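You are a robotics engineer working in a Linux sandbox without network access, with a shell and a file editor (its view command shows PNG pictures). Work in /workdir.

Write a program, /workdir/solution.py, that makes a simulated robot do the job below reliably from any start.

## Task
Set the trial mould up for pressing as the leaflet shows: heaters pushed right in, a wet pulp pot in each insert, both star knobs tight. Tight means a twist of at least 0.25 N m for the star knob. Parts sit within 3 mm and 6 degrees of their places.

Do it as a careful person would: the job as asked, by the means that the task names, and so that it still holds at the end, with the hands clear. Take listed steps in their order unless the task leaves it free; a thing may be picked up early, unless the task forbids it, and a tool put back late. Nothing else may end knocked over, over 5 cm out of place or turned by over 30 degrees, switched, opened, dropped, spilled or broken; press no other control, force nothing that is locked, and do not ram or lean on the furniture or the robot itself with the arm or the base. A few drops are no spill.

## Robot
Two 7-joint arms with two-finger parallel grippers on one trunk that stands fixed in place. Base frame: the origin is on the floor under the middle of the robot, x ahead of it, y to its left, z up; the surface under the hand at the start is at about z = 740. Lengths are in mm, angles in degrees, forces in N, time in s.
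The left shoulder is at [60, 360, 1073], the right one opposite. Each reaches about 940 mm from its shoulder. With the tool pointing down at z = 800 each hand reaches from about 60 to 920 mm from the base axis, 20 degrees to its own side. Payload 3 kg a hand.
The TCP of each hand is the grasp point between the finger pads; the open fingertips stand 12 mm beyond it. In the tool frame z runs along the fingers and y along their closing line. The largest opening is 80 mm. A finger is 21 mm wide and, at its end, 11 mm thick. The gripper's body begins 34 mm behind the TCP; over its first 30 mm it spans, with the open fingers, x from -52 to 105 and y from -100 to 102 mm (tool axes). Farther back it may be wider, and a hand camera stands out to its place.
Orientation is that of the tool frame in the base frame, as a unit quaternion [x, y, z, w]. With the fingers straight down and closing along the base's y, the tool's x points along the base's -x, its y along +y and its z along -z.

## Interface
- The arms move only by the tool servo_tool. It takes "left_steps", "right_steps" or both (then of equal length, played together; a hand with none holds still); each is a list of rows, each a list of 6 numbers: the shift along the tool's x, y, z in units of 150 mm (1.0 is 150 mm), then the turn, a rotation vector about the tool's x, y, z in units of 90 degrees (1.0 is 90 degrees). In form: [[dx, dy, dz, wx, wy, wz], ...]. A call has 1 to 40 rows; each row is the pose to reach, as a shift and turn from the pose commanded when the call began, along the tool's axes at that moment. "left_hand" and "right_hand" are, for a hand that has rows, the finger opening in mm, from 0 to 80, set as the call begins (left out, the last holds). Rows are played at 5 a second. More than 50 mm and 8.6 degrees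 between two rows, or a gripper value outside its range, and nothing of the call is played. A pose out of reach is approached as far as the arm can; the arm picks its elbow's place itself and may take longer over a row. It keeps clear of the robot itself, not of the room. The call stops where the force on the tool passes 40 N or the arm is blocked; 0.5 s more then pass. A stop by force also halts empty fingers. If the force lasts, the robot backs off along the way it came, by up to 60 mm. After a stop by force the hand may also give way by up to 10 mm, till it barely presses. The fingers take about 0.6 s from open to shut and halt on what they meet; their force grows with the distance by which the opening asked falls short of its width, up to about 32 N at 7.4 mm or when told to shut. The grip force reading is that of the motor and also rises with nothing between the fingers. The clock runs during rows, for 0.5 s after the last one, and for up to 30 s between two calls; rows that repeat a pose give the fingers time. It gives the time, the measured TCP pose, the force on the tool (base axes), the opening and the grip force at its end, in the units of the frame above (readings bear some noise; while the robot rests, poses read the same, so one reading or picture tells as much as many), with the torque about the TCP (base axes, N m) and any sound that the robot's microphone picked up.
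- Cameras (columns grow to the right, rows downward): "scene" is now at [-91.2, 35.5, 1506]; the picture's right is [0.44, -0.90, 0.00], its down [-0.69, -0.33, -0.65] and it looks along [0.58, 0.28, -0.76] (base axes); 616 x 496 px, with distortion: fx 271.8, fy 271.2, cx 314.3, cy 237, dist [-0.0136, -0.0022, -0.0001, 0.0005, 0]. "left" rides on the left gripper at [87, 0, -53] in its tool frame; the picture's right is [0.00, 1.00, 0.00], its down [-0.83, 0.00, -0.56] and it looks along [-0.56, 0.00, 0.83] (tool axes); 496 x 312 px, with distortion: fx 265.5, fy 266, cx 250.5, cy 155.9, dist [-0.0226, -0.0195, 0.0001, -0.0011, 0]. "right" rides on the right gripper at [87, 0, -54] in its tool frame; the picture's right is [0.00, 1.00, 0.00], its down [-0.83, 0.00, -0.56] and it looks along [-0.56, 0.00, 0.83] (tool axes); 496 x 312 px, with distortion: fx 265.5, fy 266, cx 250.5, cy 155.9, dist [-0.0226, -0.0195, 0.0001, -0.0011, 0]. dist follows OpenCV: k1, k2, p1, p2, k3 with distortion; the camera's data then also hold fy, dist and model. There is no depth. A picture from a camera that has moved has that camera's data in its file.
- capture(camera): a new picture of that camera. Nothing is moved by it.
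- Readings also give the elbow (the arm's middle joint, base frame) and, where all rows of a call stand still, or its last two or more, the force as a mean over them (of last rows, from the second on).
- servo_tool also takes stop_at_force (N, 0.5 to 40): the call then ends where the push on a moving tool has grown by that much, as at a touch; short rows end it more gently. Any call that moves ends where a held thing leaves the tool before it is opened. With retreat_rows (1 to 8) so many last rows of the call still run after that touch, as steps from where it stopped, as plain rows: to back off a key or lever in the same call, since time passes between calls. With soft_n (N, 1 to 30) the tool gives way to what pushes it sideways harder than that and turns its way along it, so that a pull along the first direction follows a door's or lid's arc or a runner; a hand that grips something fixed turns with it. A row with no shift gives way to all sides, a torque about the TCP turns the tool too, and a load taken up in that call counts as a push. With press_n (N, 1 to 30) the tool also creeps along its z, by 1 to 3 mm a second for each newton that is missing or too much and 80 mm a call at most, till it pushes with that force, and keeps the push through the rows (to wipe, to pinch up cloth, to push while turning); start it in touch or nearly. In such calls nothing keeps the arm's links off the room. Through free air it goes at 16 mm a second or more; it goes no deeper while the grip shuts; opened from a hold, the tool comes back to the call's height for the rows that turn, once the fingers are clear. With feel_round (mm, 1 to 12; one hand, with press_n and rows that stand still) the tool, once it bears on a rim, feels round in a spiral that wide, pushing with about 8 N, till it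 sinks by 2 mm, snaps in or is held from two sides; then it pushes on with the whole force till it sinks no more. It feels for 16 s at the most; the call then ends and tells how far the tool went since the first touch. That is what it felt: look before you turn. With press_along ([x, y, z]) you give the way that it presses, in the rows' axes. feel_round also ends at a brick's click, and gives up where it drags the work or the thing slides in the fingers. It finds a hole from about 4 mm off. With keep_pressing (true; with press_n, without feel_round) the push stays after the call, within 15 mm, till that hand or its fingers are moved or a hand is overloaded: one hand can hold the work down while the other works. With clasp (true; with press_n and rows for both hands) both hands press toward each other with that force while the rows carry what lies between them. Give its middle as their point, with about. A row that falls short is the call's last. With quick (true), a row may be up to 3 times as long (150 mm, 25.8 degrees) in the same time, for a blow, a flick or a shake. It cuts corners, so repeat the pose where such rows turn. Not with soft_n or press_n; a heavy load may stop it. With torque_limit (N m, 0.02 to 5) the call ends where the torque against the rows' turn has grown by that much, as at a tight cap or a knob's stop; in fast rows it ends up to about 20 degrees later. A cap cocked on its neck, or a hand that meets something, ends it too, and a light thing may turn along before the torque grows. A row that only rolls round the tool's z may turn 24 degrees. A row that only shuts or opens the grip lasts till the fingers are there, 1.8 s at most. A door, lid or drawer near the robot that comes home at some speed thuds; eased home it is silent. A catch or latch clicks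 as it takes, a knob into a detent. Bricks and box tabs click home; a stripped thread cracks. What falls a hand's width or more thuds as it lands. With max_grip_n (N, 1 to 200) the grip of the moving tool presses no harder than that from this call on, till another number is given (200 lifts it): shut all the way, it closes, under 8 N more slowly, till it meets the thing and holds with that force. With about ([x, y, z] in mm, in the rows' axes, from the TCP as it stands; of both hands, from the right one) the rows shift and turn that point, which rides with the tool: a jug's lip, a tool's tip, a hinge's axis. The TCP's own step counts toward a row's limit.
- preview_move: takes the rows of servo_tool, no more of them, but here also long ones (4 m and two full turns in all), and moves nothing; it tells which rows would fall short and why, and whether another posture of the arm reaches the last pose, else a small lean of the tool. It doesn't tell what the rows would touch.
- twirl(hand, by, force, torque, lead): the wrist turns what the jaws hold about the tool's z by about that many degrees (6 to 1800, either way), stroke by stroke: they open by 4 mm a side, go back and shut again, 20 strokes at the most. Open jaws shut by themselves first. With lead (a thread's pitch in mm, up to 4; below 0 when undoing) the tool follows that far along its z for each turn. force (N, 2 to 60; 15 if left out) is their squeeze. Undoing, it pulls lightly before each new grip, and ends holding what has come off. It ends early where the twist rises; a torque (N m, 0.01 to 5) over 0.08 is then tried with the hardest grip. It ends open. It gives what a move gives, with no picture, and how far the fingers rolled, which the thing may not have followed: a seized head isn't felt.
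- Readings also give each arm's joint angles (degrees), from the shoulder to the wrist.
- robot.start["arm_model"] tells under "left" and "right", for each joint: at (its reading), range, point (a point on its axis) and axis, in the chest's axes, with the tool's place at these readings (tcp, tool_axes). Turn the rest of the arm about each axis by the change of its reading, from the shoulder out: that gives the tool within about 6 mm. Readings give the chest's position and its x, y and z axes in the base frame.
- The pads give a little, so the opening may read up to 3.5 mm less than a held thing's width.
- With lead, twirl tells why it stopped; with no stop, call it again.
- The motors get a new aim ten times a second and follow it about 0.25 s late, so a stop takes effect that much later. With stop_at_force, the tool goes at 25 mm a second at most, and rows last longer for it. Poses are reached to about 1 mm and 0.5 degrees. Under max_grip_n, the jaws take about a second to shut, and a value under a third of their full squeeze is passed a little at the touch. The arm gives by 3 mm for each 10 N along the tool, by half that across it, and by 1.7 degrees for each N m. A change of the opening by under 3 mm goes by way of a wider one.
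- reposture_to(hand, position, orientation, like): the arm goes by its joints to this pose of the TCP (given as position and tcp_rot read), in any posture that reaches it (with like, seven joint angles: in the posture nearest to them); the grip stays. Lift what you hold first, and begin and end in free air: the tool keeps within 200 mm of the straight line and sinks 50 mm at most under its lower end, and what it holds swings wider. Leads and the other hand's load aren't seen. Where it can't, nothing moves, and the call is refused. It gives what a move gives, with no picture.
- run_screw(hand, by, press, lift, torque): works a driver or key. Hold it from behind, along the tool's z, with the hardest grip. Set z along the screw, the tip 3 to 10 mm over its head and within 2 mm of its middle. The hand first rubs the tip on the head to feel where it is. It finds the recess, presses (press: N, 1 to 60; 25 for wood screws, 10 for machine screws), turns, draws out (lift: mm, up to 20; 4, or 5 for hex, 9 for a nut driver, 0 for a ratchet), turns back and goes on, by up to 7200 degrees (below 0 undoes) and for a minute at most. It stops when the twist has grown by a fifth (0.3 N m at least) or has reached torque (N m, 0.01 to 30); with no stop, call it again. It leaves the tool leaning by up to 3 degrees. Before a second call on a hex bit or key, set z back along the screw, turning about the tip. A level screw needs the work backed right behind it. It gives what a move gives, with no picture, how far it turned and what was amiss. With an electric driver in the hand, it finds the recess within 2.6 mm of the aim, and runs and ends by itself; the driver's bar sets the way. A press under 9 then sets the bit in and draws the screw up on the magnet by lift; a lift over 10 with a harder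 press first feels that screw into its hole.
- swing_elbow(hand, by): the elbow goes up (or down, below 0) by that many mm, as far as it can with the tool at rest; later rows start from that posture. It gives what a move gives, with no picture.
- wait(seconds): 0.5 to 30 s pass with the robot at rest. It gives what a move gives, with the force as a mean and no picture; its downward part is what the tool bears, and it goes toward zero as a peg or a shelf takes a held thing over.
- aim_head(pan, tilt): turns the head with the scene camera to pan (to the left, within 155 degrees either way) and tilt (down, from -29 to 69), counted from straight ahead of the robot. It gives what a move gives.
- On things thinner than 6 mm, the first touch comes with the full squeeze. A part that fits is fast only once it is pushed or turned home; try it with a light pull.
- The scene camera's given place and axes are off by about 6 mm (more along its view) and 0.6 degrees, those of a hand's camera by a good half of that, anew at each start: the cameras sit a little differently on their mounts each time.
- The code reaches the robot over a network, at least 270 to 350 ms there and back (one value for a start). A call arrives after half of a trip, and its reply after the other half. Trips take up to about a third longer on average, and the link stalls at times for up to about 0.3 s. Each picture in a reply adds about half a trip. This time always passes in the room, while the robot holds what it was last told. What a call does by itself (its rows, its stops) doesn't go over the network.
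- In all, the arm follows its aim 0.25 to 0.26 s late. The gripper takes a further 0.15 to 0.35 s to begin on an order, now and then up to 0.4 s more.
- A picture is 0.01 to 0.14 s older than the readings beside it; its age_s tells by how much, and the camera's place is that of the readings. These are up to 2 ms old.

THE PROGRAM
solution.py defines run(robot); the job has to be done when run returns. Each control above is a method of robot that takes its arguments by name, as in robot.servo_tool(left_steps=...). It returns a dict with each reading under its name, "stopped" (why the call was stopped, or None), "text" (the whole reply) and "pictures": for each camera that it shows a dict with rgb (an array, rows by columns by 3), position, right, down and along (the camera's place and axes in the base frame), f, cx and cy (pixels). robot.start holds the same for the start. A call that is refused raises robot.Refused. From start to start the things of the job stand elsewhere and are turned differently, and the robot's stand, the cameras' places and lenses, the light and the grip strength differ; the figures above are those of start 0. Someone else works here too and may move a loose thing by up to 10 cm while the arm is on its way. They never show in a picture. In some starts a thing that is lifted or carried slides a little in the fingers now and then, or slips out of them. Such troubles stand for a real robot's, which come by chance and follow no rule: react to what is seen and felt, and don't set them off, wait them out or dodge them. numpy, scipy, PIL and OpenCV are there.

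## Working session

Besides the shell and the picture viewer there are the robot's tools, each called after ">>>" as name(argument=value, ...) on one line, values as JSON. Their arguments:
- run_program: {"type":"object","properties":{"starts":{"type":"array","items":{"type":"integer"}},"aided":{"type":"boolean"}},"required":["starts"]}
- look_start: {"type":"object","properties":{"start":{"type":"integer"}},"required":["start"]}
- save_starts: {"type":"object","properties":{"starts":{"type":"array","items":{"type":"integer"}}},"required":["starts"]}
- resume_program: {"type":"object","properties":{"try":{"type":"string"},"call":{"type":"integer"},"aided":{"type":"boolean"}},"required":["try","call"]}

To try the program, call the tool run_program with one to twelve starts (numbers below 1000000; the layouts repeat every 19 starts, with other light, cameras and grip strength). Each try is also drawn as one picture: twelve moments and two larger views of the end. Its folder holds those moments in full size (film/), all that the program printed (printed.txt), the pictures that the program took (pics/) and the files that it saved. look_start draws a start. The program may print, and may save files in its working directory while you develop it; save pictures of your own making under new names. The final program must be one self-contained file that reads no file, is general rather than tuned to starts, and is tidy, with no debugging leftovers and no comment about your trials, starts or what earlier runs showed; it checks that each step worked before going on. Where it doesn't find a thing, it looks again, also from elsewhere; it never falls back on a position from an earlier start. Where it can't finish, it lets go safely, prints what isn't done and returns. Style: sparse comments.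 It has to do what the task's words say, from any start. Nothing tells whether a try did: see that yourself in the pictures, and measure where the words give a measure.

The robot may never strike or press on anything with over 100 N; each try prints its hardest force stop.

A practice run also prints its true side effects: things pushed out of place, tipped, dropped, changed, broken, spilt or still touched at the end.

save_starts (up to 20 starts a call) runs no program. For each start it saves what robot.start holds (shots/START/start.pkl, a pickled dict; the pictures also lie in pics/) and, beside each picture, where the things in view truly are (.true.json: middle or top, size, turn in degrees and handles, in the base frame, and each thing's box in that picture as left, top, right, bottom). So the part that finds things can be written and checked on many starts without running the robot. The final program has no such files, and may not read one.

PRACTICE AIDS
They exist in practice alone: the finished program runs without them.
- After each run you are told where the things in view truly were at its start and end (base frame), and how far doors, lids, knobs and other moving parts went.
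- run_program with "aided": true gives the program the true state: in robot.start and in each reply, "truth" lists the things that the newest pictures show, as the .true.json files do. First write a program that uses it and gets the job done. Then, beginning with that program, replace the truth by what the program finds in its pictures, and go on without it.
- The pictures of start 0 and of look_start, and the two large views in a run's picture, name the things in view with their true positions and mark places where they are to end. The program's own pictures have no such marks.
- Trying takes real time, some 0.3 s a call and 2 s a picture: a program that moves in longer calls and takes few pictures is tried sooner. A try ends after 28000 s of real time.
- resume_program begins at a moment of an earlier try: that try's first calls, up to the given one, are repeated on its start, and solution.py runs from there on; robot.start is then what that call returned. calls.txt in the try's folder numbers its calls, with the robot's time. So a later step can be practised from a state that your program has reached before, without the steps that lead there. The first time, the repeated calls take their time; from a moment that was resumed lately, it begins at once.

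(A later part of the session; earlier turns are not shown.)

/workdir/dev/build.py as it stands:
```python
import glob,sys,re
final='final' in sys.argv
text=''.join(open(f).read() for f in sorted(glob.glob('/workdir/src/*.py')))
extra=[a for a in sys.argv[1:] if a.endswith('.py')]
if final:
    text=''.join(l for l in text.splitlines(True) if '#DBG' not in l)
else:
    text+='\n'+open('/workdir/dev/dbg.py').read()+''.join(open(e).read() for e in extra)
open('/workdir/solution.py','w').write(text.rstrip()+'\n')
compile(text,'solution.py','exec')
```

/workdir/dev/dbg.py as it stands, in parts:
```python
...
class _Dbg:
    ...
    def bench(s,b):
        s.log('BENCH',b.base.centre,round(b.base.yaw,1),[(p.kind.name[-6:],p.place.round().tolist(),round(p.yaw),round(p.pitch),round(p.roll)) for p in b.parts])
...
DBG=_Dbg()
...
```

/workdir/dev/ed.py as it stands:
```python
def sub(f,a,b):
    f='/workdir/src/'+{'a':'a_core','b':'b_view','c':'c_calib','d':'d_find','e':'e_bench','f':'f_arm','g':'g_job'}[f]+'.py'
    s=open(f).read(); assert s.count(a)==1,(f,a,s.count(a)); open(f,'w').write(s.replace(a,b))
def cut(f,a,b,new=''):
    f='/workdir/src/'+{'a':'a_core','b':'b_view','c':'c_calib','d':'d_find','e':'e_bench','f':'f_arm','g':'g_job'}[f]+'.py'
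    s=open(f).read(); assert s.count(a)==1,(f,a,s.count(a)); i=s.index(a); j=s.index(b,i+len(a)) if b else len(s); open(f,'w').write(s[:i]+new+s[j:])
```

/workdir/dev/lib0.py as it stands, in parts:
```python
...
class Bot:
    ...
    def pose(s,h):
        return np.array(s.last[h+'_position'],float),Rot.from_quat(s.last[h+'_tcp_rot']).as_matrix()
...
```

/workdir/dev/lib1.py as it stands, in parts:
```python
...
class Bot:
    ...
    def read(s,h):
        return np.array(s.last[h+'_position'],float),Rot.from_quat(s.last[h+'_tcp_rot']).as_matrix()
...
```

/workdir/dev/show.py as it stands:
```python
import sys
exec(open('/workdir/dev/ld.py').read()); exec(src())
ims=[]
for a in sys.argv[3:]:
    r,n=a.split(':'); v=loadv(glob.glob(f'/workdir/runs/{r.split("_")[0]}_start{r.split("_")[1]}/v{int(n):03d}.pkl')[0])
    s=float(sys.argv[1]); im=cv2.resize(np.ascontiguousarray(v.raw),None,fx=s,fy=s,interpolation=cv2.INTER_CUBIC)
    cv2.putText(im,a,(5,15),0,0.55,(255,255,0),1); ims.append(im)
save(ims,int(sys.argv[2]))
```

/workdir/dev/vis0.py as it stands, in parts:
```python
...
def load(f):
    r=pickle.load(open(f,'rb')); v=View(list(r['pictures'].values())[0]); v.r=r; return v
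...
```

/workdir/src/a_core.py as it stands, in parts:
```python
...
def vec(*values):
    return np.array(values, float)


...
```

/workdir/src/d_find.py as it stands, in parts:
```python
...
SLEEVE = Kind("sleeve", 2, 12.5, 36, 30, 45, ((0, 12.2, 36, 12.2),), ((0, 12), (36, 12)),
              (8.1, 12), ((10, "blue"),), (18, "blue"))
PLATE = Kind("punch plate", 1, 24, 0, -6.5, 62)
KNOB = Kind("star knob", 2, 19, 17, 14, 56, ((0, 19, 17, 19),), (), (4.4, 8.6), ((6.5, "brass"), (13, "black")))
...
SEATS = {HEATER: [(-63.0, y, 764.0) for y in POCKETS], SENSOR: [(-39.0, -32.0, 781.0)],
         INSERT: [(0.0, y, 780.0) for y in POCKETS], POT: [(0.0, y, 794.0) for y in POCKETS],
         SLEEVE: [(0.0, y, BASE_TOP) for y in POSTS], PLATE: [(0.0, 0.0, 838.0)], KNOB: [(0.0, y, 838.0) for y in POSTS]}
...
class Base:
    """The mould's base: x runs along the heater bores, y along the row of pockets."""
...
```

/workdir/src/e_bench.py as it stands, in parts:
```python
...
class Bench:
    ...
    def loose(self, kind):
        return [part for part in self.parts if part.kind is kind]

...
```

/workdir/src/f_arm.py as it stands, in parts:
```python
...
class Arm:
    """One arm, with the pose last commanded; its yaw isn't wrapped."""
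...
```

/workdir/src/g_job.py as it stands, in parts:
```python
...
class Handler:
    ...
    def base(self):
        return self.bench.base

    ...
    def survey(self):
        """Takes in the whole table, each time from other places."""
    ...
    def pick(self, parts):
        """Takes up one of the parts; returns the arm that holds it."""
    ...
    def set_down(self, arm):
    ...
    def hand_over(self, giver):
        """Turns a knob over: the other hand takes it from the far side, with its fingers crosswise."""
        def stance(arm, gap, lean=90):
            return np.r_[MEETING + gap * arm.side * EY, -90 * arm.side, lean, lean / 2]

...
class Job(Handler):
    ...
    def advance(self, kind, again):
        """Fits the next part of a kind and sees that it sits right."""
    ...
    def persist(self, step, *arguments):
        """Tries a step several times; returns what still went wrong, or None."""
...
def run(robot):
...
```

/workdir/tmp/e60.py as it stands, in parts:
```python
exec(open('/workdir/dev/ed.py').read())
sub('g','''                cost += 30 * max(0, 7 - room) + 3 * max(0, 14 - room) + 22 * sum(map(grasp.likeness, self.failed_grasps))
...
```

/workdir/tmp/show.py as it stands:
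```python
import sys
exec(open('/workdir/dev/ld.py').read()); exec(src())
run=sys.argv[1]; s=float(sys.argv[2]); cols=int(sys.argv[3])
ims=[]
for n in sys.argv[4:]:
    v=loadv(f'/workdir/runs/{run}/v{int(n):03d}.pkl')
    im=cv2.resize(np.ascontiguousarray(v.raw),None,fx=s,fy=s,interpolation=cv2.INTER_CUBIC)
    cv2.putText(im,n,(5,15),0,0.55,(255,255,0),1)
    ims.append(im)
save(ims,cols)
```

>>> run_program(starts=[0,1], aided=true)

```text
start 0: the program ran to its end; ended at 222 s after 86 calls; force stops 0; side effects: none; picture: runs/061_start0/film.png
truly, at the start (base frame, mm): cartridge heater middle [463.0, 113.0, 764.0], turned -87.0 degrees; cavity insert middle [333.0, 572.0, 760.0], turned 122.0 degrees; wet pulp pot middle [496.0, 511.0, 756.0], turned 90.0 degrees; cartridge heater middle [466.0, 55.0, 764.0], turned -87.0 degrees; cavity insert middle [416.0, 480.0, 760.0], turned -67.0 degrees; wet pulp pot middle [544.0, 593.0, 756.0], turned -65.0 degrees; cartridge heater middle [469.0, -3.0, 764.0], turned -87.0 degrees; cavity insert middle [381.0, 657.0, 760.0], turned -101.0 degrees; wet pulp pot middle [494.0, 688.0, 756.0], turned -79.0 degrees; heat sensor middle [548.0, 98.0, 759.0], turned 91.0 degrees; punch plate middle [697.0, 592.0, 760.0], turned -90.0 degrees; stop sleeve middle [603.0, 135.0, 758.0], turned -39.0 degrees; stop sleeve middle [359.0, 182.0, 758.0], turned -174.0 degrees; star knob middle [748.0, -55.0, 749.0], turned 158.0 degrees; star knob middle [571.0, -83.0, 749.0], turned 114.0 degrees; white sensor block middle [445.0, -110.0, 749.0], turned -90.0 degrees
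truly, at the end (base frame, mm): cartridge heater middle [463.0, 113.0, 764.0], turned -87.0 degrees; cavity insert middle [333.0, 572.0, 760.0], turned 122.0 degrees; wet pulp pot middle [496.0, 511.0, 756.0], turned 90.0 degrees; cartridge heater middle [466.0, 55.0, 764.0], turned -87.0 degrees; cavity insert middle [416.0, 480.0, 760.0], turned -67.0 degrees; wet pulp pot middle [544.0, 593.0, 756.0], turned -65.0 degrees; cartridge heater middle [469.0, -3.0, 764.0], turned -87.0 degrees; cavity insert middle [381.0, 657.0, 760.0], turned -101.0 degrees; wet pulp pot middle [494.0, 688.0, 756.0], turned -79.0 degrees; heat sensor middle [548.0, 98.0, 759.0], turned 91.0 degrees; punch plate middle [697.0, 592.0, 760.0], turned -90.0 degrees; stop sleeve middle [603.0, 135.0, 758.0], turned -39.0 degrees; stop sleeve middle [359.0, 182.0, 758.0], turned -174.0 degrees; star knob middle [748.0, -55.0, 749.0], turned 158.0 degrees; star knob middle [616.0, 64.0, 749.0], turned 169.0 degrees; white heater cradle middle [469.0, 55.0, 752.0], turned -87.0 degrees
giver right
taken 127 [([748.0, -55.0, 749.0], 0), ([441.0, 139.0, 994.0], 180)]
down 142 [([748.0, -55.0, 749.0], 0), ([632.0, 48.0, 749.0], 180)]
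fetched right 206 [([748.0, -55.0, 749.0], 0), ([440.0, -139.0, 993.0], 1)]
[ 440.7 -140.8  999.3] 36.5
down 221 [([748.0, -55.0, 749.0], 0), ([616.0, 64.0, 749.0], 0)]

start 1: the program ran to its end; ended at 213 s after 86 calls; force stops 0; side effects: none; picture: runs/061_start1/film.png
truly, at the start (base frame, mm): cartridge heater middle [536.0, -7.0, 764.0], turned -55.0 degrees; cavity insert middle [461.0, 432.0, 760.0], turned -23.0 degrees; wet pulp pot middle [475.0, 312.0, 756.0], turned -50.0 degrees; cartridge heater middle [569.0, -55.0, 764.0], turned -55.0 degrees; cavity insert middle [460.0, 507.0, 760.0], turned -90.0 degrees; wet pulp pot middle [571.0, 420.0, 756.0], turned -58.0 degrees; cartridge heater middle [603.0, -102.0, 764.0], turned -55.0 degrees; cavity insert middle [431.0, 596.0, 760.0], turned -33.0 degrees; wet pulp pot middle [552.0, 627.0, 756.0], turned -67.0 degrees; heat sensor middle [432.0, 161.0, 759.0], turned 98.0 degrees; punch plate middle [630.0, 637.0, 758.0], turned -82.0 degrees; stop sleeve middle [494.0, 167.0, 758.0], turned 18.0 degrees; stop sleeve middle [741.0, -95.0, 758.0], turned 96.0 degrees; star knob middle [574.0, -259.0, 749.0], turned -144.0 degrees; star knob middle [827.0, -118.0, 749.0], turned -69.0 degrees; mould base middle [605.0, 200.0, 794.0], turned -90.0 degrees
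truly, at the end (base frame, mm): cartridge heater middle [536.0, -7.0, 764.0], turned -55.0 degrees; cavity insert middle [461.0, 432.0, 760.0], turned -23.0 degrees; wet pulp pot middle [475.0, 312.0, 756.0], turned -50.0 degrees; cavity insert middle [460.0, 507.0, 760.0], turned -90.0 degrees; wet pulp pot middle [571.0, 420.0, 756.0], turned -58.0 degrees; cavity insert middle [431.0, 596.0, 760.0], turned -33.0 degrees; wet pulp pot middle [552.0, 627.0, 756.0], turned -67.0 degrees; heat sensor middle [432.0, 161.0, 759.0], turned 98.0 degrees; punch plate middle [630.0, 637.0, 758.0], turned -82.0 degrees; stop sleeve middle [494.0, 167.0, 758.0], turned 18.0 degrees; star knob middle [409.0, -33.0, 749.0], turned -144.0 degrees; star knob middle [827.0, -118.0, 749.0], turned -69.0 degrees; white heater cradle middle [571.0, -52.0, 752.0], turned -55.0 degrees; white sensor block middle [495.0, -210.0, 749.0], turned -90.0 degrees; mould base middle [605.0, 200.0, 794.0], turned -90.0 degrees; white plate rest middle [683.0, 527.0, 758.0], turned -87.0 degrees
giver right
taken 122 [([441.0, 138.0, 996.0], 180), ([827.0, -118.0, 749.0], 0)]
down 136 [([408.0, -17.0, 749.0], 180), ([827.0, -118.0, 749.0], 0)]
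fetched right 199 [([442.0, -141.0, 993.0], 1), ([827.0, -118.0, 749.0], 0)]
[ 443.1 -141.6  998.5] 36.0
down 212 [([409.0, -33.0, 749.0], 0), ([827.0, -118.0, 749.0], 0)]
```

```bash
cd /workdir && grep -n "hand_over\|  P v" runs/061_start0/log.txt | cut -c1-260 | tail -62; python3 dev/show.py 1 3 061_0:16 061_0:17 061_0:18 061_0:19 061_0:20 061_0:21
```

```text
4:  P v001
6:  P v002
8:  P v003
10:  P v004
12:  P v005
14:  P v006
16:  P v007
18:  P v008
20:  P v009
22:  P v010
24:  P v011 insert [381.0, 657.0, 760.0] y-101 t0
26:  P v012
36:  P v013 r knob [571.0, -83.0, 749.0] y114 t0
42:  P v014 r knob [571.0, -83.0, 749.0] y114 t0
43:  M 77.0 r play<move<travel<hand_over aim [ 440. -140. 1000.] 90 0 0 d [0.1 0.1 0.9] r [ 0.2  0.  -0. ] F [0.7, -0.1, -1.3] T [0.0, -0.03, -0.02] w 36.3 31.7 J [4, -14, 26, 144, 8, 49, -66] 
44:  M 78.7 l anchor<travel<hand_over aim [392. 650. 980.] -0 0 0 d [ 0.2  0.6 -0.3] r [0.  0.1 0.1] F [0.3, 0.4, 0.1] T [-0.02, 0.01, 0.0] w 19.7 0.0 J [-41, -11, -1, 145, 0, 45, -41] 
45:  M 84.5 l play<move<travel<hand_over aim [ 440.  140. 1000.] -90 0 0 d [1.4 1.  0.2] r [ 0.2 -0.2  0.2] F [-0.5, 0.0, 0.5] T [0.0, 0.0, 0.0] w 55.9 0.0 J [3, -15, 27, 144, 8, 49, -66] 
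46:  M 86.4 r anchor<hand_over aim [ 440. -140. 1000.] 90 0 0 d [ 0.3 -0.1  0.7] r [ 0.2  0.  -0. ] F [0.1, -0.5, -0.3] T [0.02, 0.04, 0.02] w 36.3 31.8 J [28, -13, 2, 145, 1, 48, -60] 
47:  M 91.5 r play<move<glide<hand_over aim [ 440.    0. 1000.] 90 90 45 d [-0.1 -0.6 -0.5] r [-0.2 -0.   0. ] F [-0.6, 0.0, -0.1] T [-0.02, 0.01, 0.02] w 36.3 31.3 J [33, 7, -9, 145, 112, 80, -108] 
48:  M 93.3 l anchor<hand_over aim [ 440.  140. 1000.] -90 0 0 d [-0.8  0.  -0.3] r [0.1 0.1 0.1] F [-0.1, -0.5, -0.7] T [-0.03, 0.0, 0.03] w 55.9 0.0 J [29, -13, 1, 144, 0, 49, -60] 
49:  M 98.4 l play<move<glide<hand_over aim [ 440.   50. 1000.] -90 90 45 d [0.4 1.1 0.1] r [-0.1  0.   0.1] F [1.0, 0.6, 0.1] T [-0.01, 0.02, 0.01] w 55.9 0.0 J [70, 7, -54, 148, 108, 88, -198] 
50:  M 99.5 l play<move<glide<hand_over aim [ 440.4   40.6 1000.1] -90 90 45 d [ 1.2 -0.5 -0.4] r [-0.3 -0.   0. ] F [-0.1, -0.3, 0.0] T [-0.02, 0.02, 0.01] w 55.9 0.1 J [71, 8, -53, 148, 109, 87, -197] 
51:  P v015 heater [466.0, 55.0, 764.0] y-87 t90 r knob [441.0, 5.0, 1001.0] y1 t90 cradle [469.0, 55.0, 752.0] y-87 t0
52:  M 102.4 l play<touch<hand_over aim [ 440.4   10.6 1000.1] -90 90 45 d [ 0.3  1.3 -0.6] r [-0.2  0.  -0. ] F [0.2, -0.8, 0.2] T [0.04, 0.01, 0.0] w 55.9 0.0 J [75, 10, -53, 146, 114, 86, -196] 
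53:  P v016 heater [469.0, -3.0, 764.0] y-87 t90 r knob [441.0, 5.0, 1001.0] y1 t90
54:  M 105.1 l play<grip<hand_over aim [ 440.4   10.6 1000.1] -90 90 45 d [ 0.6  1.5 -0.3] r [-0.3 -0.   0. ] F [2.4, 0.1, 1.1] T [-0.02, -0.02, -0.01] w 35.8 32.0 J [75, 10, -53, 146, 114, 86, -196] 
55:  M 107.0 r play<set_fingers<release<hand_over aim [ 440.    0. 1000.] 90 90 45 d [ 0.  -0.5 -0.2] r [-0.3 -0.  -0. ] F [-1.1, 0.3, 0.6] T [0.01, 0.01, 0.01] w 56.3 0.3 J [33, 7, -9, 145, 112, 79, -108] 
56:  P v017 heater [469.0, -3.0, 764.0] y-87 t90 r knob [440.0, 5.0, 1000.0] y1 t90
57:  M 109.4 r play<move<glide<hand_over aim [ 440.  -50. 1000.] 90 90 45 d [-0.6 -0.7 -0.5] r [0.2 0.1 0.1] F [-0.1, -0.6, -0.1] T [-0.01, 0.01, 0.0] w 56.3 0.1 J [29, 5, -12, 148, 105, 84, -108] 
58:  M 111.0 l play<move<glide<hand_over aim [ 440.   50. 1000.] -90 90 45 d [-1.1 -0.8  0.5] r [0.3 0.2 0.1] F [-0.5, 0.1, -0.1] T [0.01, -0.02, 0.01] w 35.8 32.3 J [72, 7, -55, 149, 108, 87, -197] 
59:  M 116.3 r play<move<glide<hand_over aim [ 440. -140. 1000.] 90 0 0 d [-0.1  1.3 -1. ] r [ 0.3 -0.2 -0.2] F [0.3, 1.2, -0.4] T [-0.02, 0.01, 0.01] w 56.3 0.0 J [30, -13, 1, 145, 0, 48, -60] 
60:  M 121.4 l play<move<glide<hand_over aim [ 440.  140. 1000.] -90 0 0 d [ 2.4 -0.2 -0.9] r [ 0.2  0.  -0.3] F [0.1, 0.5, -0.1] T [0.04, 0.0, 0.01] w 35.8 32.1 J [31, -13, -1, 144, -1, 48, -60] 
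63:  P v018 heater [463.0, 113.0, 764.0] y-87 t90 r knob [441.0, 139.0, 994.0] y-24 t180
70:  P v019 r knob [632.0, 48.0, 749.0] y-23 t180
74:  P v020 r knob [632.0, 48.0, 749.0] y-23 t180
80:  P v021 r knob [632.0, 48.0, 749.0] y-23 t179
81:  M 160.9 l play<move<travel<hand_over aim [ 440.  140. 1000.] -90 0 0 d [-0.1  1.   0.6] r [0. 0. 0.] F [0.3, 0.0, 0.1] T [0.0, -0.03, 0.02] w 36.1 31.7 J [28, -13, 2, 145, 0, 48, -60] 
82:  M 161.9 r anchor<travel<hand_over<fetch aim [ 400. -500.  980.] -0 0 0 d [ 0.1 -0.6  0.5] r [-0.2  0.   0. ] F [-0.1, 0.3, 0.3] T [-0.01, 0.02, 0.04] w 56.3 0.1 J [-9, -25, -14, 158, -8, 46, -16] 
83:  M 166.0 r play<move<travel<hand_over aim [ 440. -140. 1000.] 90 0 0 d [0.3 0.  1.3] r [0.2 0.1 0.2] F [-0.2, -0.1, 0.1] T [0.0, 0.02, 0.01] w 56.3 0.0 J [29, -13, 1, 145, 1, 49, -60] 
84:  M 171.2 l play<move<glide<hand_over aim [ 440.    0. 1000.] -90 90 45 d [-0.6 -0.  -1. ] r [0.4 0.1 0. ] F [-0.2, -0.6, -0.6] T [-0.01, -0.03, -0.03] w 36.1 31.9 J [68, 9, -44, 146, 114, 83, -197] 
85:  M 176.3 r play<move<glide<hand_over aim [ 440.  -50. 1000.] 90 90 45 d [-0.5  0.2 -0.7] r [-0.1 -0.1 -0.1] F [0.0, -0.2, -0.3] T [-0.02, 0.01, -0.05] w 56.3 0.0 J [32, 4, -15, 148, 106, 83, -108] 
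86:  M 177.3 r play<move<glide<hand_over aim [439.9 -41.4 999. ] 90 90 45 d [-0.4 -1.7  0.4] r [-0.3 -0.2 -0.2] F [0.5, 0.8, 0.1] T [0.0, -0.01, 0.01] w 56.3 0.1 J [32, 5, -14, 148, 107, 82, -108] 
87:  P v022 r knob [438.0, -6.0, 1001.0] y-3 t90
88:  M 180.2 r play<touch<hand_over<fetch aim [439.9 -11.4 999. ] 90 90 45 d [-0.2  0.5  0.3] r [-0.2 -0.3  0. ] F [-0.4, -0.7, 0.5] T [0.01, 0.04, 0.01] w 56.3 0.0 J [34, 6, -12, 146, 111, 80, -109] 
89:  P v023 heater [469.0, -3.0, 764.0] y-87 t90 r knob [438.0, -6.0, 1001.0] y-3 t90
90:  M 183.1 r play<grip<hand_over<fetch aim [439.9 -11.4 999. ] 90 90 45 d [-1.1 -1.5  0.8] r [ 0.3 -0.2  0.2] F [-2.1, 0.6, 4.2] T [-0.03, -0.02, -0.01] w 36.5 31.6 J [34, 6, -12, 146, 111, 81, -109] 
91:  M 185.3 l play<set_fingers<release<hand_over aim [ 440.    0. 1000.] -90 90 45 d [ 0.8  0.6 -1.2] r [-0.  -0.2  0.1] F [0.7, 0.1, 0.1] T [0.0, -0.02, -0.03] w 55.9 0.0 J [68, 9, -44, 145, 115, 84, -197] 
92:  P v024 heater [469.0, -3.0, 764.0] y-87 t90 r knob [440.0, -6.0, 999.0] y-3 t91
93:  M 187.6 l play<move<glide<hand_over aim [ 440.   50. 1000.] -90 90 45 d [0.5 0.2 1.9] r [-0.1  0.3 -0.1] F [0.3, -0.3, 0.0] T [0.01, -0.01, 0.01] w 55.9 0.1 J [64, 6, -47, 148, 107, 86, -197] 
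94:  M 189.1 r play<move<glide<hand_over aim [ 440.  -50. 1000.] 90 90 45 d [1.  0.6 0.4] r [-0.3  0.2 -0.4] F [-0.2, -0.4, -0.2] T [-0.02, -0.01, 0.0] w 36.5 32.1 J [31, 4, -14, 148, 106, 83, -108] 
95:  M 194.3 l play<move<glide<hand_over aim [ 440.  140. 1000.] -90 0 0 d [-1.6 -0.4 -0.6] r [0.1 0.1 0.2] F [-0.1, -0.6, -0.4] T [0.02, 0.02, 0.01] w 55.9 0.2 J [29, -13, 1, 145, 0, 49, -60] 
96:  M 199.4 r play<move<glide<hand_over aim [ 440. -140. 1000.] 90 0 0 d [ 0.7 -0.8 -0.7] r [ 0.2 -0.1  0. ] F [-0.7, -0.2, 0.8] T [0.0, 0.01, 0.02] w 36.5 32.1 J [28, -13, 2, 145, 1, 48, -60] 
99:  P v025 r knob [440.0, -139.0, 993.0] y123 t1  block [445.0, -110.0, 749.0] y-90 t0
106:  P v026 r knob [616.0, 64.0, 749.0] y169 t0
```

View /workdir/runs/061_start0/film.png

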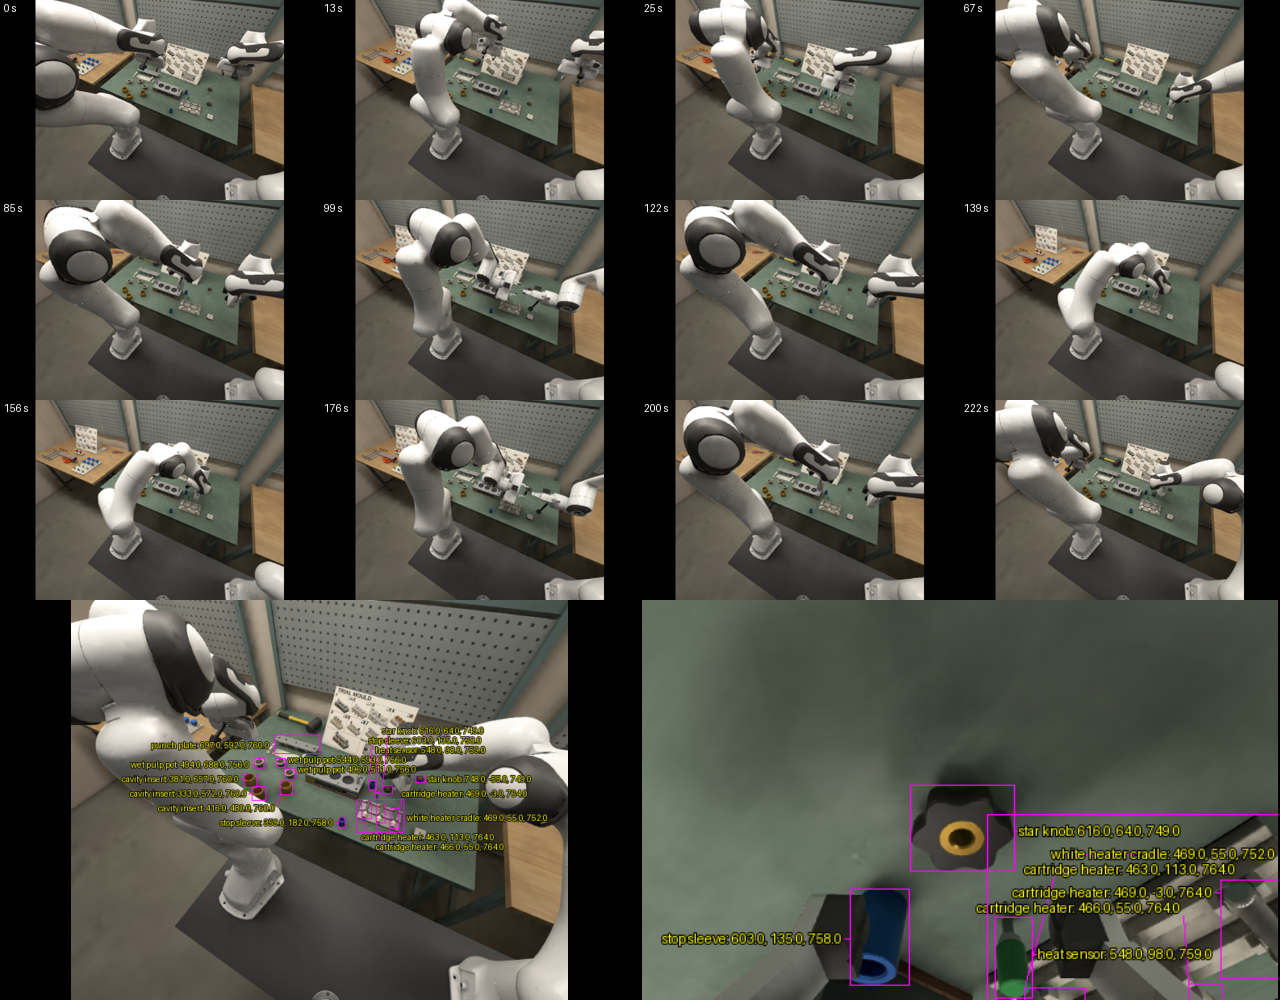

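```bash
cd /workdir && python3 - <<'E'
import glob,pickle,collections
from multiprocessing import Pool
def one(run):
    out=set()
    for f in sorted(glob.glob(run+'/v*.pkl')):
        try: d=pickle.load(open(f,'rb'))
        except: continue
        for t in d.get('truth') or []:
            if 'pot' in t['name'] and t.get('tilt',0)>30: out.add((t['name'],round(t['tilt']/20)*20,'low' if t['centre'][2]<780 else 'high'))
            if 'knob' in t['name'] and t.get('tilt',0)>20: out.add((t['name'],round(t['tilt']/20)*20,'low' if t['centre'][2]<780 else 'high'))
            if 'sleeve' in t['name'] and t.get('tilt',0)>150: out.add((t['name'],round(t['tilt']/20)*20,'low' if t['centre'][2]<780 else 'high'))
    return run.split('/')[-1],sorted(out)
runs=[r for r in sorted(glob.glob('/workdir/runs/0*')) if 25<=int(r.split('/')[-1][:3])<=59]
print(len(runs))
for r,o in map(one,runs):
    if o: print(r,o)
E
grep -c "pot slipped" runs/0[3-6]*/printed.txt | grep -v ":0"; grep -c "knob slipped" runs/0[3-6]*/printed.txt | grep -v ":0"
```

```text
100
029_start21 [('wet pulp pot', 80, 'low')]
029_start26 [('wet pulp pot', 80, 'low')]
029_start35 [('wet pulp pot', 80, 'low')]
040_start58 [('star knob', 180, 'low')]
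042_start35 [('wet pulp pot', 80, 'low')]
043_start21 [('wet pulp pot', 80, 'low')]
044_start26 [('wet pulp pot', 80, 'low')]
045_start26 [('wet pulp pot', 80, 'low')]
046_start77 [('wet pulp pot', 80, 'low')]
048_start82 [('stop sleeve', 180, 'high'), ('stop sleeve', 180, 'low')]
049_start82 [('stop sleeve', 180, 'high'), ('stop sleeve', 180, 'low')]
050_start88 [('star knob', 20, 'low')]
053_start102 [('stop sleeve', 180, 'high'), ('stop sleeve', 180, 'low')]
055_start12 [('star knob', 180, 'high')]
055_start3 [('star knob', 180, 'high')]
055_start6 [('star knob', 80, 'low')]
059_start164 [('stop sleeve', 180, 'high'), ('stop sleeve', 180, 'low')]
runs/043_start21/printed.txt:1
runs/052_start89/printed.txt:1
runs/052_start90/printed.txt:1
runs/052_start92/printed.txt:1
runs/053_start102/printed.txt:2
runs/057_start122/printed.txt:1
runs/057_start132/printed.txt:1
runs/059_start169/printed.txt:1
runs/060_start1014/printed.txt:1
runs/060_start1015/printed.txt:1
runs/060_start1021/printed.txt:1
runs/046_start80/printed.txt:1
runs/059_start164/printed.txt:1
runs/060_start1017/printed.txt:1
runs/060_start1018/printed.txt:1
runs/060_start1022/printed.txt:2
```

```bash
cd /workdir && for r in runs/04[5-9]* runs/05* runs/060*; do echo "$(basename $r): $(tail -1 $r/printed.txt 2>/dev/null | cut -c1-130)"; done | grep -v "is set up" 
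```

```text
045_start26: sleeve None
046_start82: RuntimeError: dev budget
047_start79:  -> 835.9 [604.7  151.   836.8  -90.32   0.08   0.24]
048_start82: None
049_start82: None
050_start83: RuntimeError: dev budget
050_start84: RuntimeError: dev budget
050_start88: Stopped, as no insert is seen. Not fitted: insert, pot, pot, pot, sleeve, sleeve, punch plate, star knob, star knob.
051_start83: dict_keys(['stopped', 'text', 'left hand would fall short', 'truth', 'pictures']) left hand would fall short: row 12, 13, 14, 15, 
052_start94: RuntimeError: dev budget
053_start103: Stopped, as no pot is seen. Not fitted: pot, sleeve, sleeve, punch plate, star knob, star knob.
053_start113: Stopped, as the sensor isn't where it was. Not fitted: sensor, insert, insert, insert, pot, pot, pot, sleeve, sleeve, punch plate,
054_start13: None 213
054_start14: None 196
054_start16: None 216
054_start4: None 247
054_start7: None 308
054_start8: None 290
055_start12: tw720 305 hand [556.4 359.8 860.8] [([515.0, 214.0, 801.0], 180), ([591.0, 327.0, 801.0], 180)]
055_start3: <run_path>.Setback: the left arm stopped: stopped in row 1 (left hand): the force on the tool passed its limit at 40 N (the readin
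055_start6: tw720 276 hand [604.3 461.2 860.4] [([605.0, 240.0, 849.0], 0)]
056_start12: <run_path>.Setback: the right arm stopped: it fell short
056_start3: tw480 381 hand [605.  259.9 858.1] [-0.6, 0.5, -0.6] [([604.0, 260.0, 851.0], 0)] 
057_start118: 112 SB the heater slipped from the fingers
057_start121: 438 SB the insert slipped from the fingers
057_start122: 539 SB the pot slipped from the fingers
057_start128: 670 SB grasp failed
057_start132: 492 SB the pot slipped from the fingers
058_start141: Stopped, as the sleeve can't be taken up. Not fitted: sleeve, punch plate, star knob, star knob.
060_start1018: Stopped, as the star knob doesn't get tight. Not fitted: star knob.
```

```bash
cd /workdir && python3 - <<'E'
exec(open('/workdir/dev/ed.py').read())
sub('g','''-90 * arm.side, lean, lean / 2]''','''-90 * arm.side, lean, lean * (0.5 - 0.2 * arm.side)]''')
E
cat > dev/ex34.py <<'E'

def run(robot):
    job = Job(robot)
    job.bench.base=Base(vec(605,100,0),0.0)
    job.base.fitted=[(k,s) for k in SEATS for s in SEATS[k]][:-1]
    def step(again): return job.advance(KNOB, again+1)
    print('advance',job.persist(step))
    print('review',job.persist(job.review))
    print('leave',job.persist(job.leave))
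E
python3 dev/build.py dev/ex34.py; sed -n 325,353p runs/060_start1018/calls.txt | tr '\n' ';'
```

```text
325 962.9 s servo_tool;326 969.0 s servo_tool;327 969.3 s capture;328 971.6 s reposture_to;329 973.3 s servo_tool;330 973.6 s capture;331 975.8 s servo_tool;332 976.1 s capture;333 982.6 s servo_tool;334 983.0 s capture;335 985.0 s servo_tool;336 987.7 s servo_tool;337 989.8 s servo_tool;338 997.1 s servo_tool;339 997.4 s capture;340 999.1 s servo_tool;341 1002.1 s servo_tool;342 1003.6 s servo_tool;343 1006.9 s servo_tool;344 1010.9 s servo_tool;345 1012.7 s servo_tool;346 1014.4 s servo_tool;347 1015.4 s reposture_to;348 1019.7 s servo_tool;349 1021.4 s reposture_to;350 1023.1 s reposture_to;351 1027.1 s servo_tool;352 1027.5 s capture;353 1028.0 s capture;
```

>>> resume_program(try="060_start1018", call=350)

```text
start 1018: the program ran to its end; ended at 1386 s after 74 calls; force stops 0; side effects: none; picture: runs/062_start1018/film.png
truly, at the start (base frame, mm): cartridge heater middle [585.0, -98.0, 764.0], turned -101.0 degrees; cavity insert middle [450.0, 201.0, 760.0], turned 24.0 degrees; wet pulp pot middle [515.0, 346.0, 756.0], turned -29.0 degrees; cartridge heater middle [573.0, -155.0, 764.0], turned -101.0 degrees; cavity insert middle [462.0, 444.0, 760.0], turned 39.0 degrees; wet pulp pot middle [560.0, 448.0, 756.0], turned 60.0 degrees; cartridge heater middle [562.0, -212.0, 764.0], turned -101.0 degrees; cavity insert middle [433.0, 595.0, 760.0], turned 72.0 degrees; wet pulp pot middle [554.0, 581.0, 756.0], turned -168.0 degrees; heat sensor middle [702.0, -73.0, 759.0], turned -55.0 degrees; punch plate middle [705.0, 376.0, 767.0], turned -102.0 degrees; stop sleeve middle [731.0, -136.0, 758.0], turned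 -40.0 degrees; stop sleeve middle [787.0, -21.0, 758.0], turned -74.0 degrees; star knob middle [734.0, -371.0, 749.0], turned -84.0 degrees; star knob middle [571.0, -308.0, 749.0], turned 101.0 degrees; white sensor block middle [495.0, -310.0, 749.0], turned -90.0 degrees
truly, at the end (base frame, mm): cartridge heater middle [577.0, 36.0, 764.0], turned -90.0 degrees; cavity insert middle [605.0, 100.0, 800.0], turned 25.0 degrees; wet pulp pot middle [605.0, 37.0, 810.0], turned -29.0 degrees; cartridge heater middle [577.0, 100.0, 764.0], turned -90.0 degrees; cavity insert middle [605.0, 165.0, 800.0], turned 39.0 degrees; wet pulp pot middle [605.0, 100.0, 810.0], turned 63.0 degrees; cartridge heater middle [577.0, 164.0, 764.0], turned -90.0 degrees; cavity insert middle [605.0, 36.0, 800.0], turned 73.0 degrees; wet pulp pot middle [605.0, 164.0, 810.0], turned -164.0 degrees; heat sensor middle [566.0, 68.0, 800.0], turned -62.0 degrees; punch plate middle [605.0, 100.0, 818.0], turned -90.0 degrees; stop sleeve middle [605.0, -10.0, 810.0], turned -41.0 degrees; stop sleeve middle [605.0, 210.0, 810.0], turned 102.0 degrees; star knob middle [605.0, -10.0, 846.0], turned -69.0 degrees; star knob middle [605.0, 210.0, 846.0], turned 110.0 degrees; white sensor block middle [495.0, -310.0, 749.0], turned -90.0 degrees
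advance None
review None
leave None
```

```bash
cd /workdir && grep -v "^  P" runs/062_start1018/log.txt | grep -n "hand_over\|twirl\|sight\|grasp\|misplaced\|SETBACK\|fit_knob" | cut -c1-330; ls runs/062_start1018
```

```text
25:misplaced star knob []
29:misplaced star knob []
32:misplaced star knob []
33:grasp right star knob [ 563.48 -267.72  754.     80.     -0.      0.  ] 0 63
37:sight star knob [ 601.2  -309.17  740.  ] [ 37.72 -41.45   0.  ] 0.95 [0. 0. 0.]
38:grasp right star knob [ 601.2  -309.17  754.     90.     -0.      0.  ] 0 85
40:sight star knob [ 601.37 -308.96  740.  ] [0.17 0.21 0.  ] 0.98 [0. 0. 0.]
41:grasp right star knob [ 601.37 -308.96  754.     90.     -0.      0.  ] 0 61
50:grasp left star knob [ 456.   -111.48  754.    -90.     -0.      0.  ] 0 5
55:sight star knob [ 456.51 -110.61  740.  ] [0.51 0.87 0.  ] 0.98 [0. 0. 0.]
56:grasp left star knob [ 456.51 -110.61  754.    -90.     -0.      0.  ] 0 1
61:  M 1170.2 l anchor<present<fit_knob<advance aim [604.4 210.6 900. ] -90 0 0 d [ 0.2 -0.2  0.3] r [ 0.1 -0.1  0.1] F [-0.2, -0.1, 0.6] T [0.01, 0.0, -0.02] w 36.1 33.9 J [13, 17, 3, 124, -1, 39, -74] 
64:  M 1174.9 l play<touch<fit_knob<advance aim [604.6 210.5 851.6] -90 0 0 d [ 0.6 -1.   7.1] r [ 0.1 -0.1  0.1] F [-0.6, 0.3, -0.2] T [-0.01, -0.02, 0.01] w 35.8 33.4 J [13, 22, 3, 124, -2, 34, -73] ['stopped in row 8 (left hand): the force on the tool changed by as much as was asked; the commanded pose now li']
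65:  M 1180.8 l play<fit_knob<advance<step aim [604.6 210.5 858.7] -90 0 0 d [ 0.5 -0.9 -0.1] r [-0.  -0.3 -0.4] F [0.6, 0.2, -0.2] T [-0.01, 0.0, -0.01] w 35.7 33.3 J [12, 22, 3, 124, -2, 34, -74] ['the left tool went since the first touch: [0.0, 0.0, -0.1]', 'stopped in row 4 (left hand): it sank and bears again, or is held fr
66:  M 1182.7 l play<set_fingers<release<fit_knob aim [605.1 209.6 858.6] -90 -0 0 d [0. 0. 0.] r [0. 0. 0.] F [0.2, -0.5, -0.1] T [0.01, 0.0, -0.02] w 55.7 0.1 J [12, 22, 3, 124, -2, 34, -74] 
67:  M 1183.7 l anchor<travel<tighten<fit_knob aim [605.1 209.6 858.6] -90 -0 0 d [-0.2 -0.3  1.2] r [0. 0. 0.] F [0.6, -0.4, -0.4] T [-0.06, 0.0, 0.0] w 55.7 0.0 J [12, 22, 3, 124, -2, 34, -74] 
69:  M 1187.7 l play<touch<tighten<fit_knob aim [604.6 211.  858. ] -90 0 0 d [-0.2  0.7  0.8] r [-0.1  0.2 -0. ] F [-0.3, -0.1, -0.1] T [0.03, 0.01, 0.01] w 55.7 0.1 J [12, 22, 3, 124, -2, 34, -74] 
70:  M 1255.6 l twirl<tighten<fit_knob<advance aim [604.6 211.  858. ] -90 0 0 d [ 0.2 -0.7 -4. ] r [-0.2  0.7 -1. ] F [0.3, -0.3, 0.1] T [0.01, 0.0, -0.02] w 55.8 0.0 J [-1, 23, 16, 124, -10, 35, -69] ['fingers rolled: 900.0', 'strokes: 7']
72:  M 1324.0 l twirl<tighten<fit_knob<advance aim [604.6 211.  854. ] -91 0 0 d [-0.1  0.6 -1.2] r [-0.  -1.  -0.8] F [-0.1, 0.2, 0.4] T [0.01, 0.05, 0.0] w 54.8 0.1 J [-4, 23, 19, 124, -14, 33, -67] ['fingers rolled: 900.0', 'strokes: 7']
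74:  M 1367.7 l twirl<tighten<fit_knob<advance aim [604.6 211.  853. ] -92 0 0 d [ 0.5 -0.6 -0.2] r [  0.5  -0.2 -22.8] F [0.4, 0.2, 0.4] T [-0.01, 0.0, 0.02] w 54.4 0.1 J [-9, 24, 24, 124, -18, 35, -87] ['fingers rolled: 380.0', 'strokes: 5', 'stopped: the twist at the wrist rose to the torque asked for']
79:misplaced star knob [array([-0.26,  0.8 ,  0.  ])]
82:misplaced heater [array([-0.41, -1.  , -0.  ])]
83:misplaced heater [array([-0.52, -1.45, -0.  ])]
84:misplaced heater [array([-0.5 , -1.93, -0.  ])]
85:misplaced sensor [array([-1.72, -0.38,  0.  ])]
calls.txt
film
film.png
log.txt
pics
printed.txt
solution.py
v001.pkl
v002.pkl
v003.pkl
v004.pkl
v005.pkl
v006.pkl
v007.pkl
v008.pkl
v009.pkl
v010.pkl
v011.pkl
v012.pkl
v013.pkl
v014.pkl
v015.pkl
v016.pkl
v017.pkl
v018.pkl
v019.pkl
v020.pkl
v021.pkl
v022.pkl
v023.pkl
```

View /workdir/runs/062_start1018/film.png

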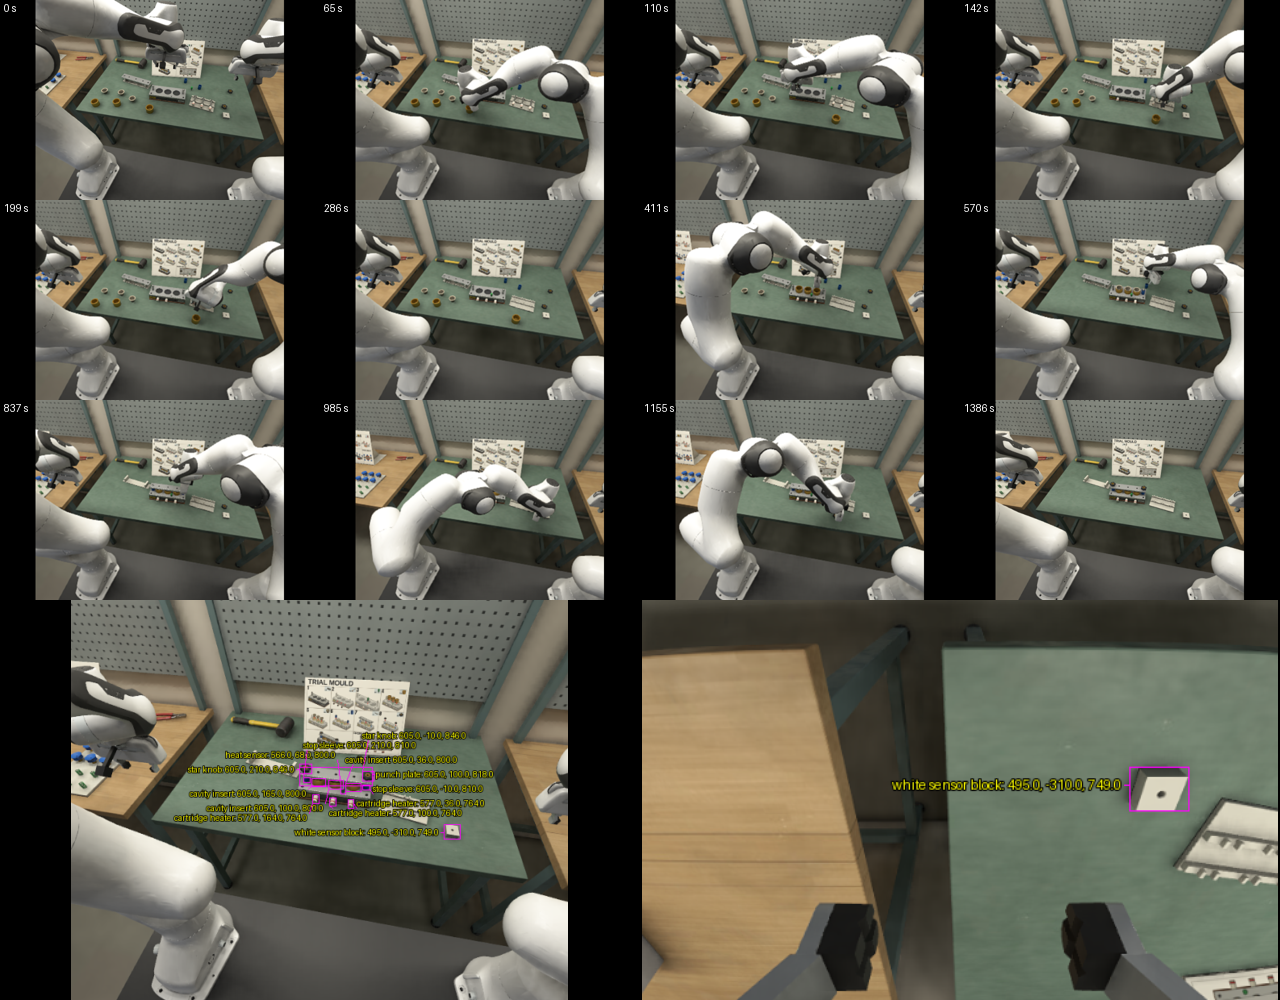

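```bash
cd /workdir && cat > dev/ex35.py <<'E'

import os
def run(robot):
    job = Job(robot); job.survey()
    for knob in job.bench.loose(KNOB):
        job.set_down(job.hand_over(job.pick([knob])))
    print('flipped',DBG.clock,flush=True)
    for kind in (SLEEVE,SLEEVE,PLATE): print(kind.name,job.persist(job.advance,kind),DBG.clock,flush=True)
    if abs(job.base.centre[1]-200)<20:
        touch,state=Arm.touch,[1]
        def t(self,*a,**k):
            if self.pose[4]>80 and state:
                state.pop(); other=[x for x in job.arms if x is not self][0]
                robot.servo_tool(**{other.name+'_steps':[[0]*6]*3,other.name+'_hand':56}); print('DROP')
            return touch(self,*a,**k)
        Arm.touch=t
    for kind in (KNOB,KNOB): print(kind.name,job.persist(job.advance,kind),DBG.clock,flush=True)
    print('leave',job.persist(job.leave))
E
python3 dev/build.py dev/ex35.py
```

```text
(no output)
```

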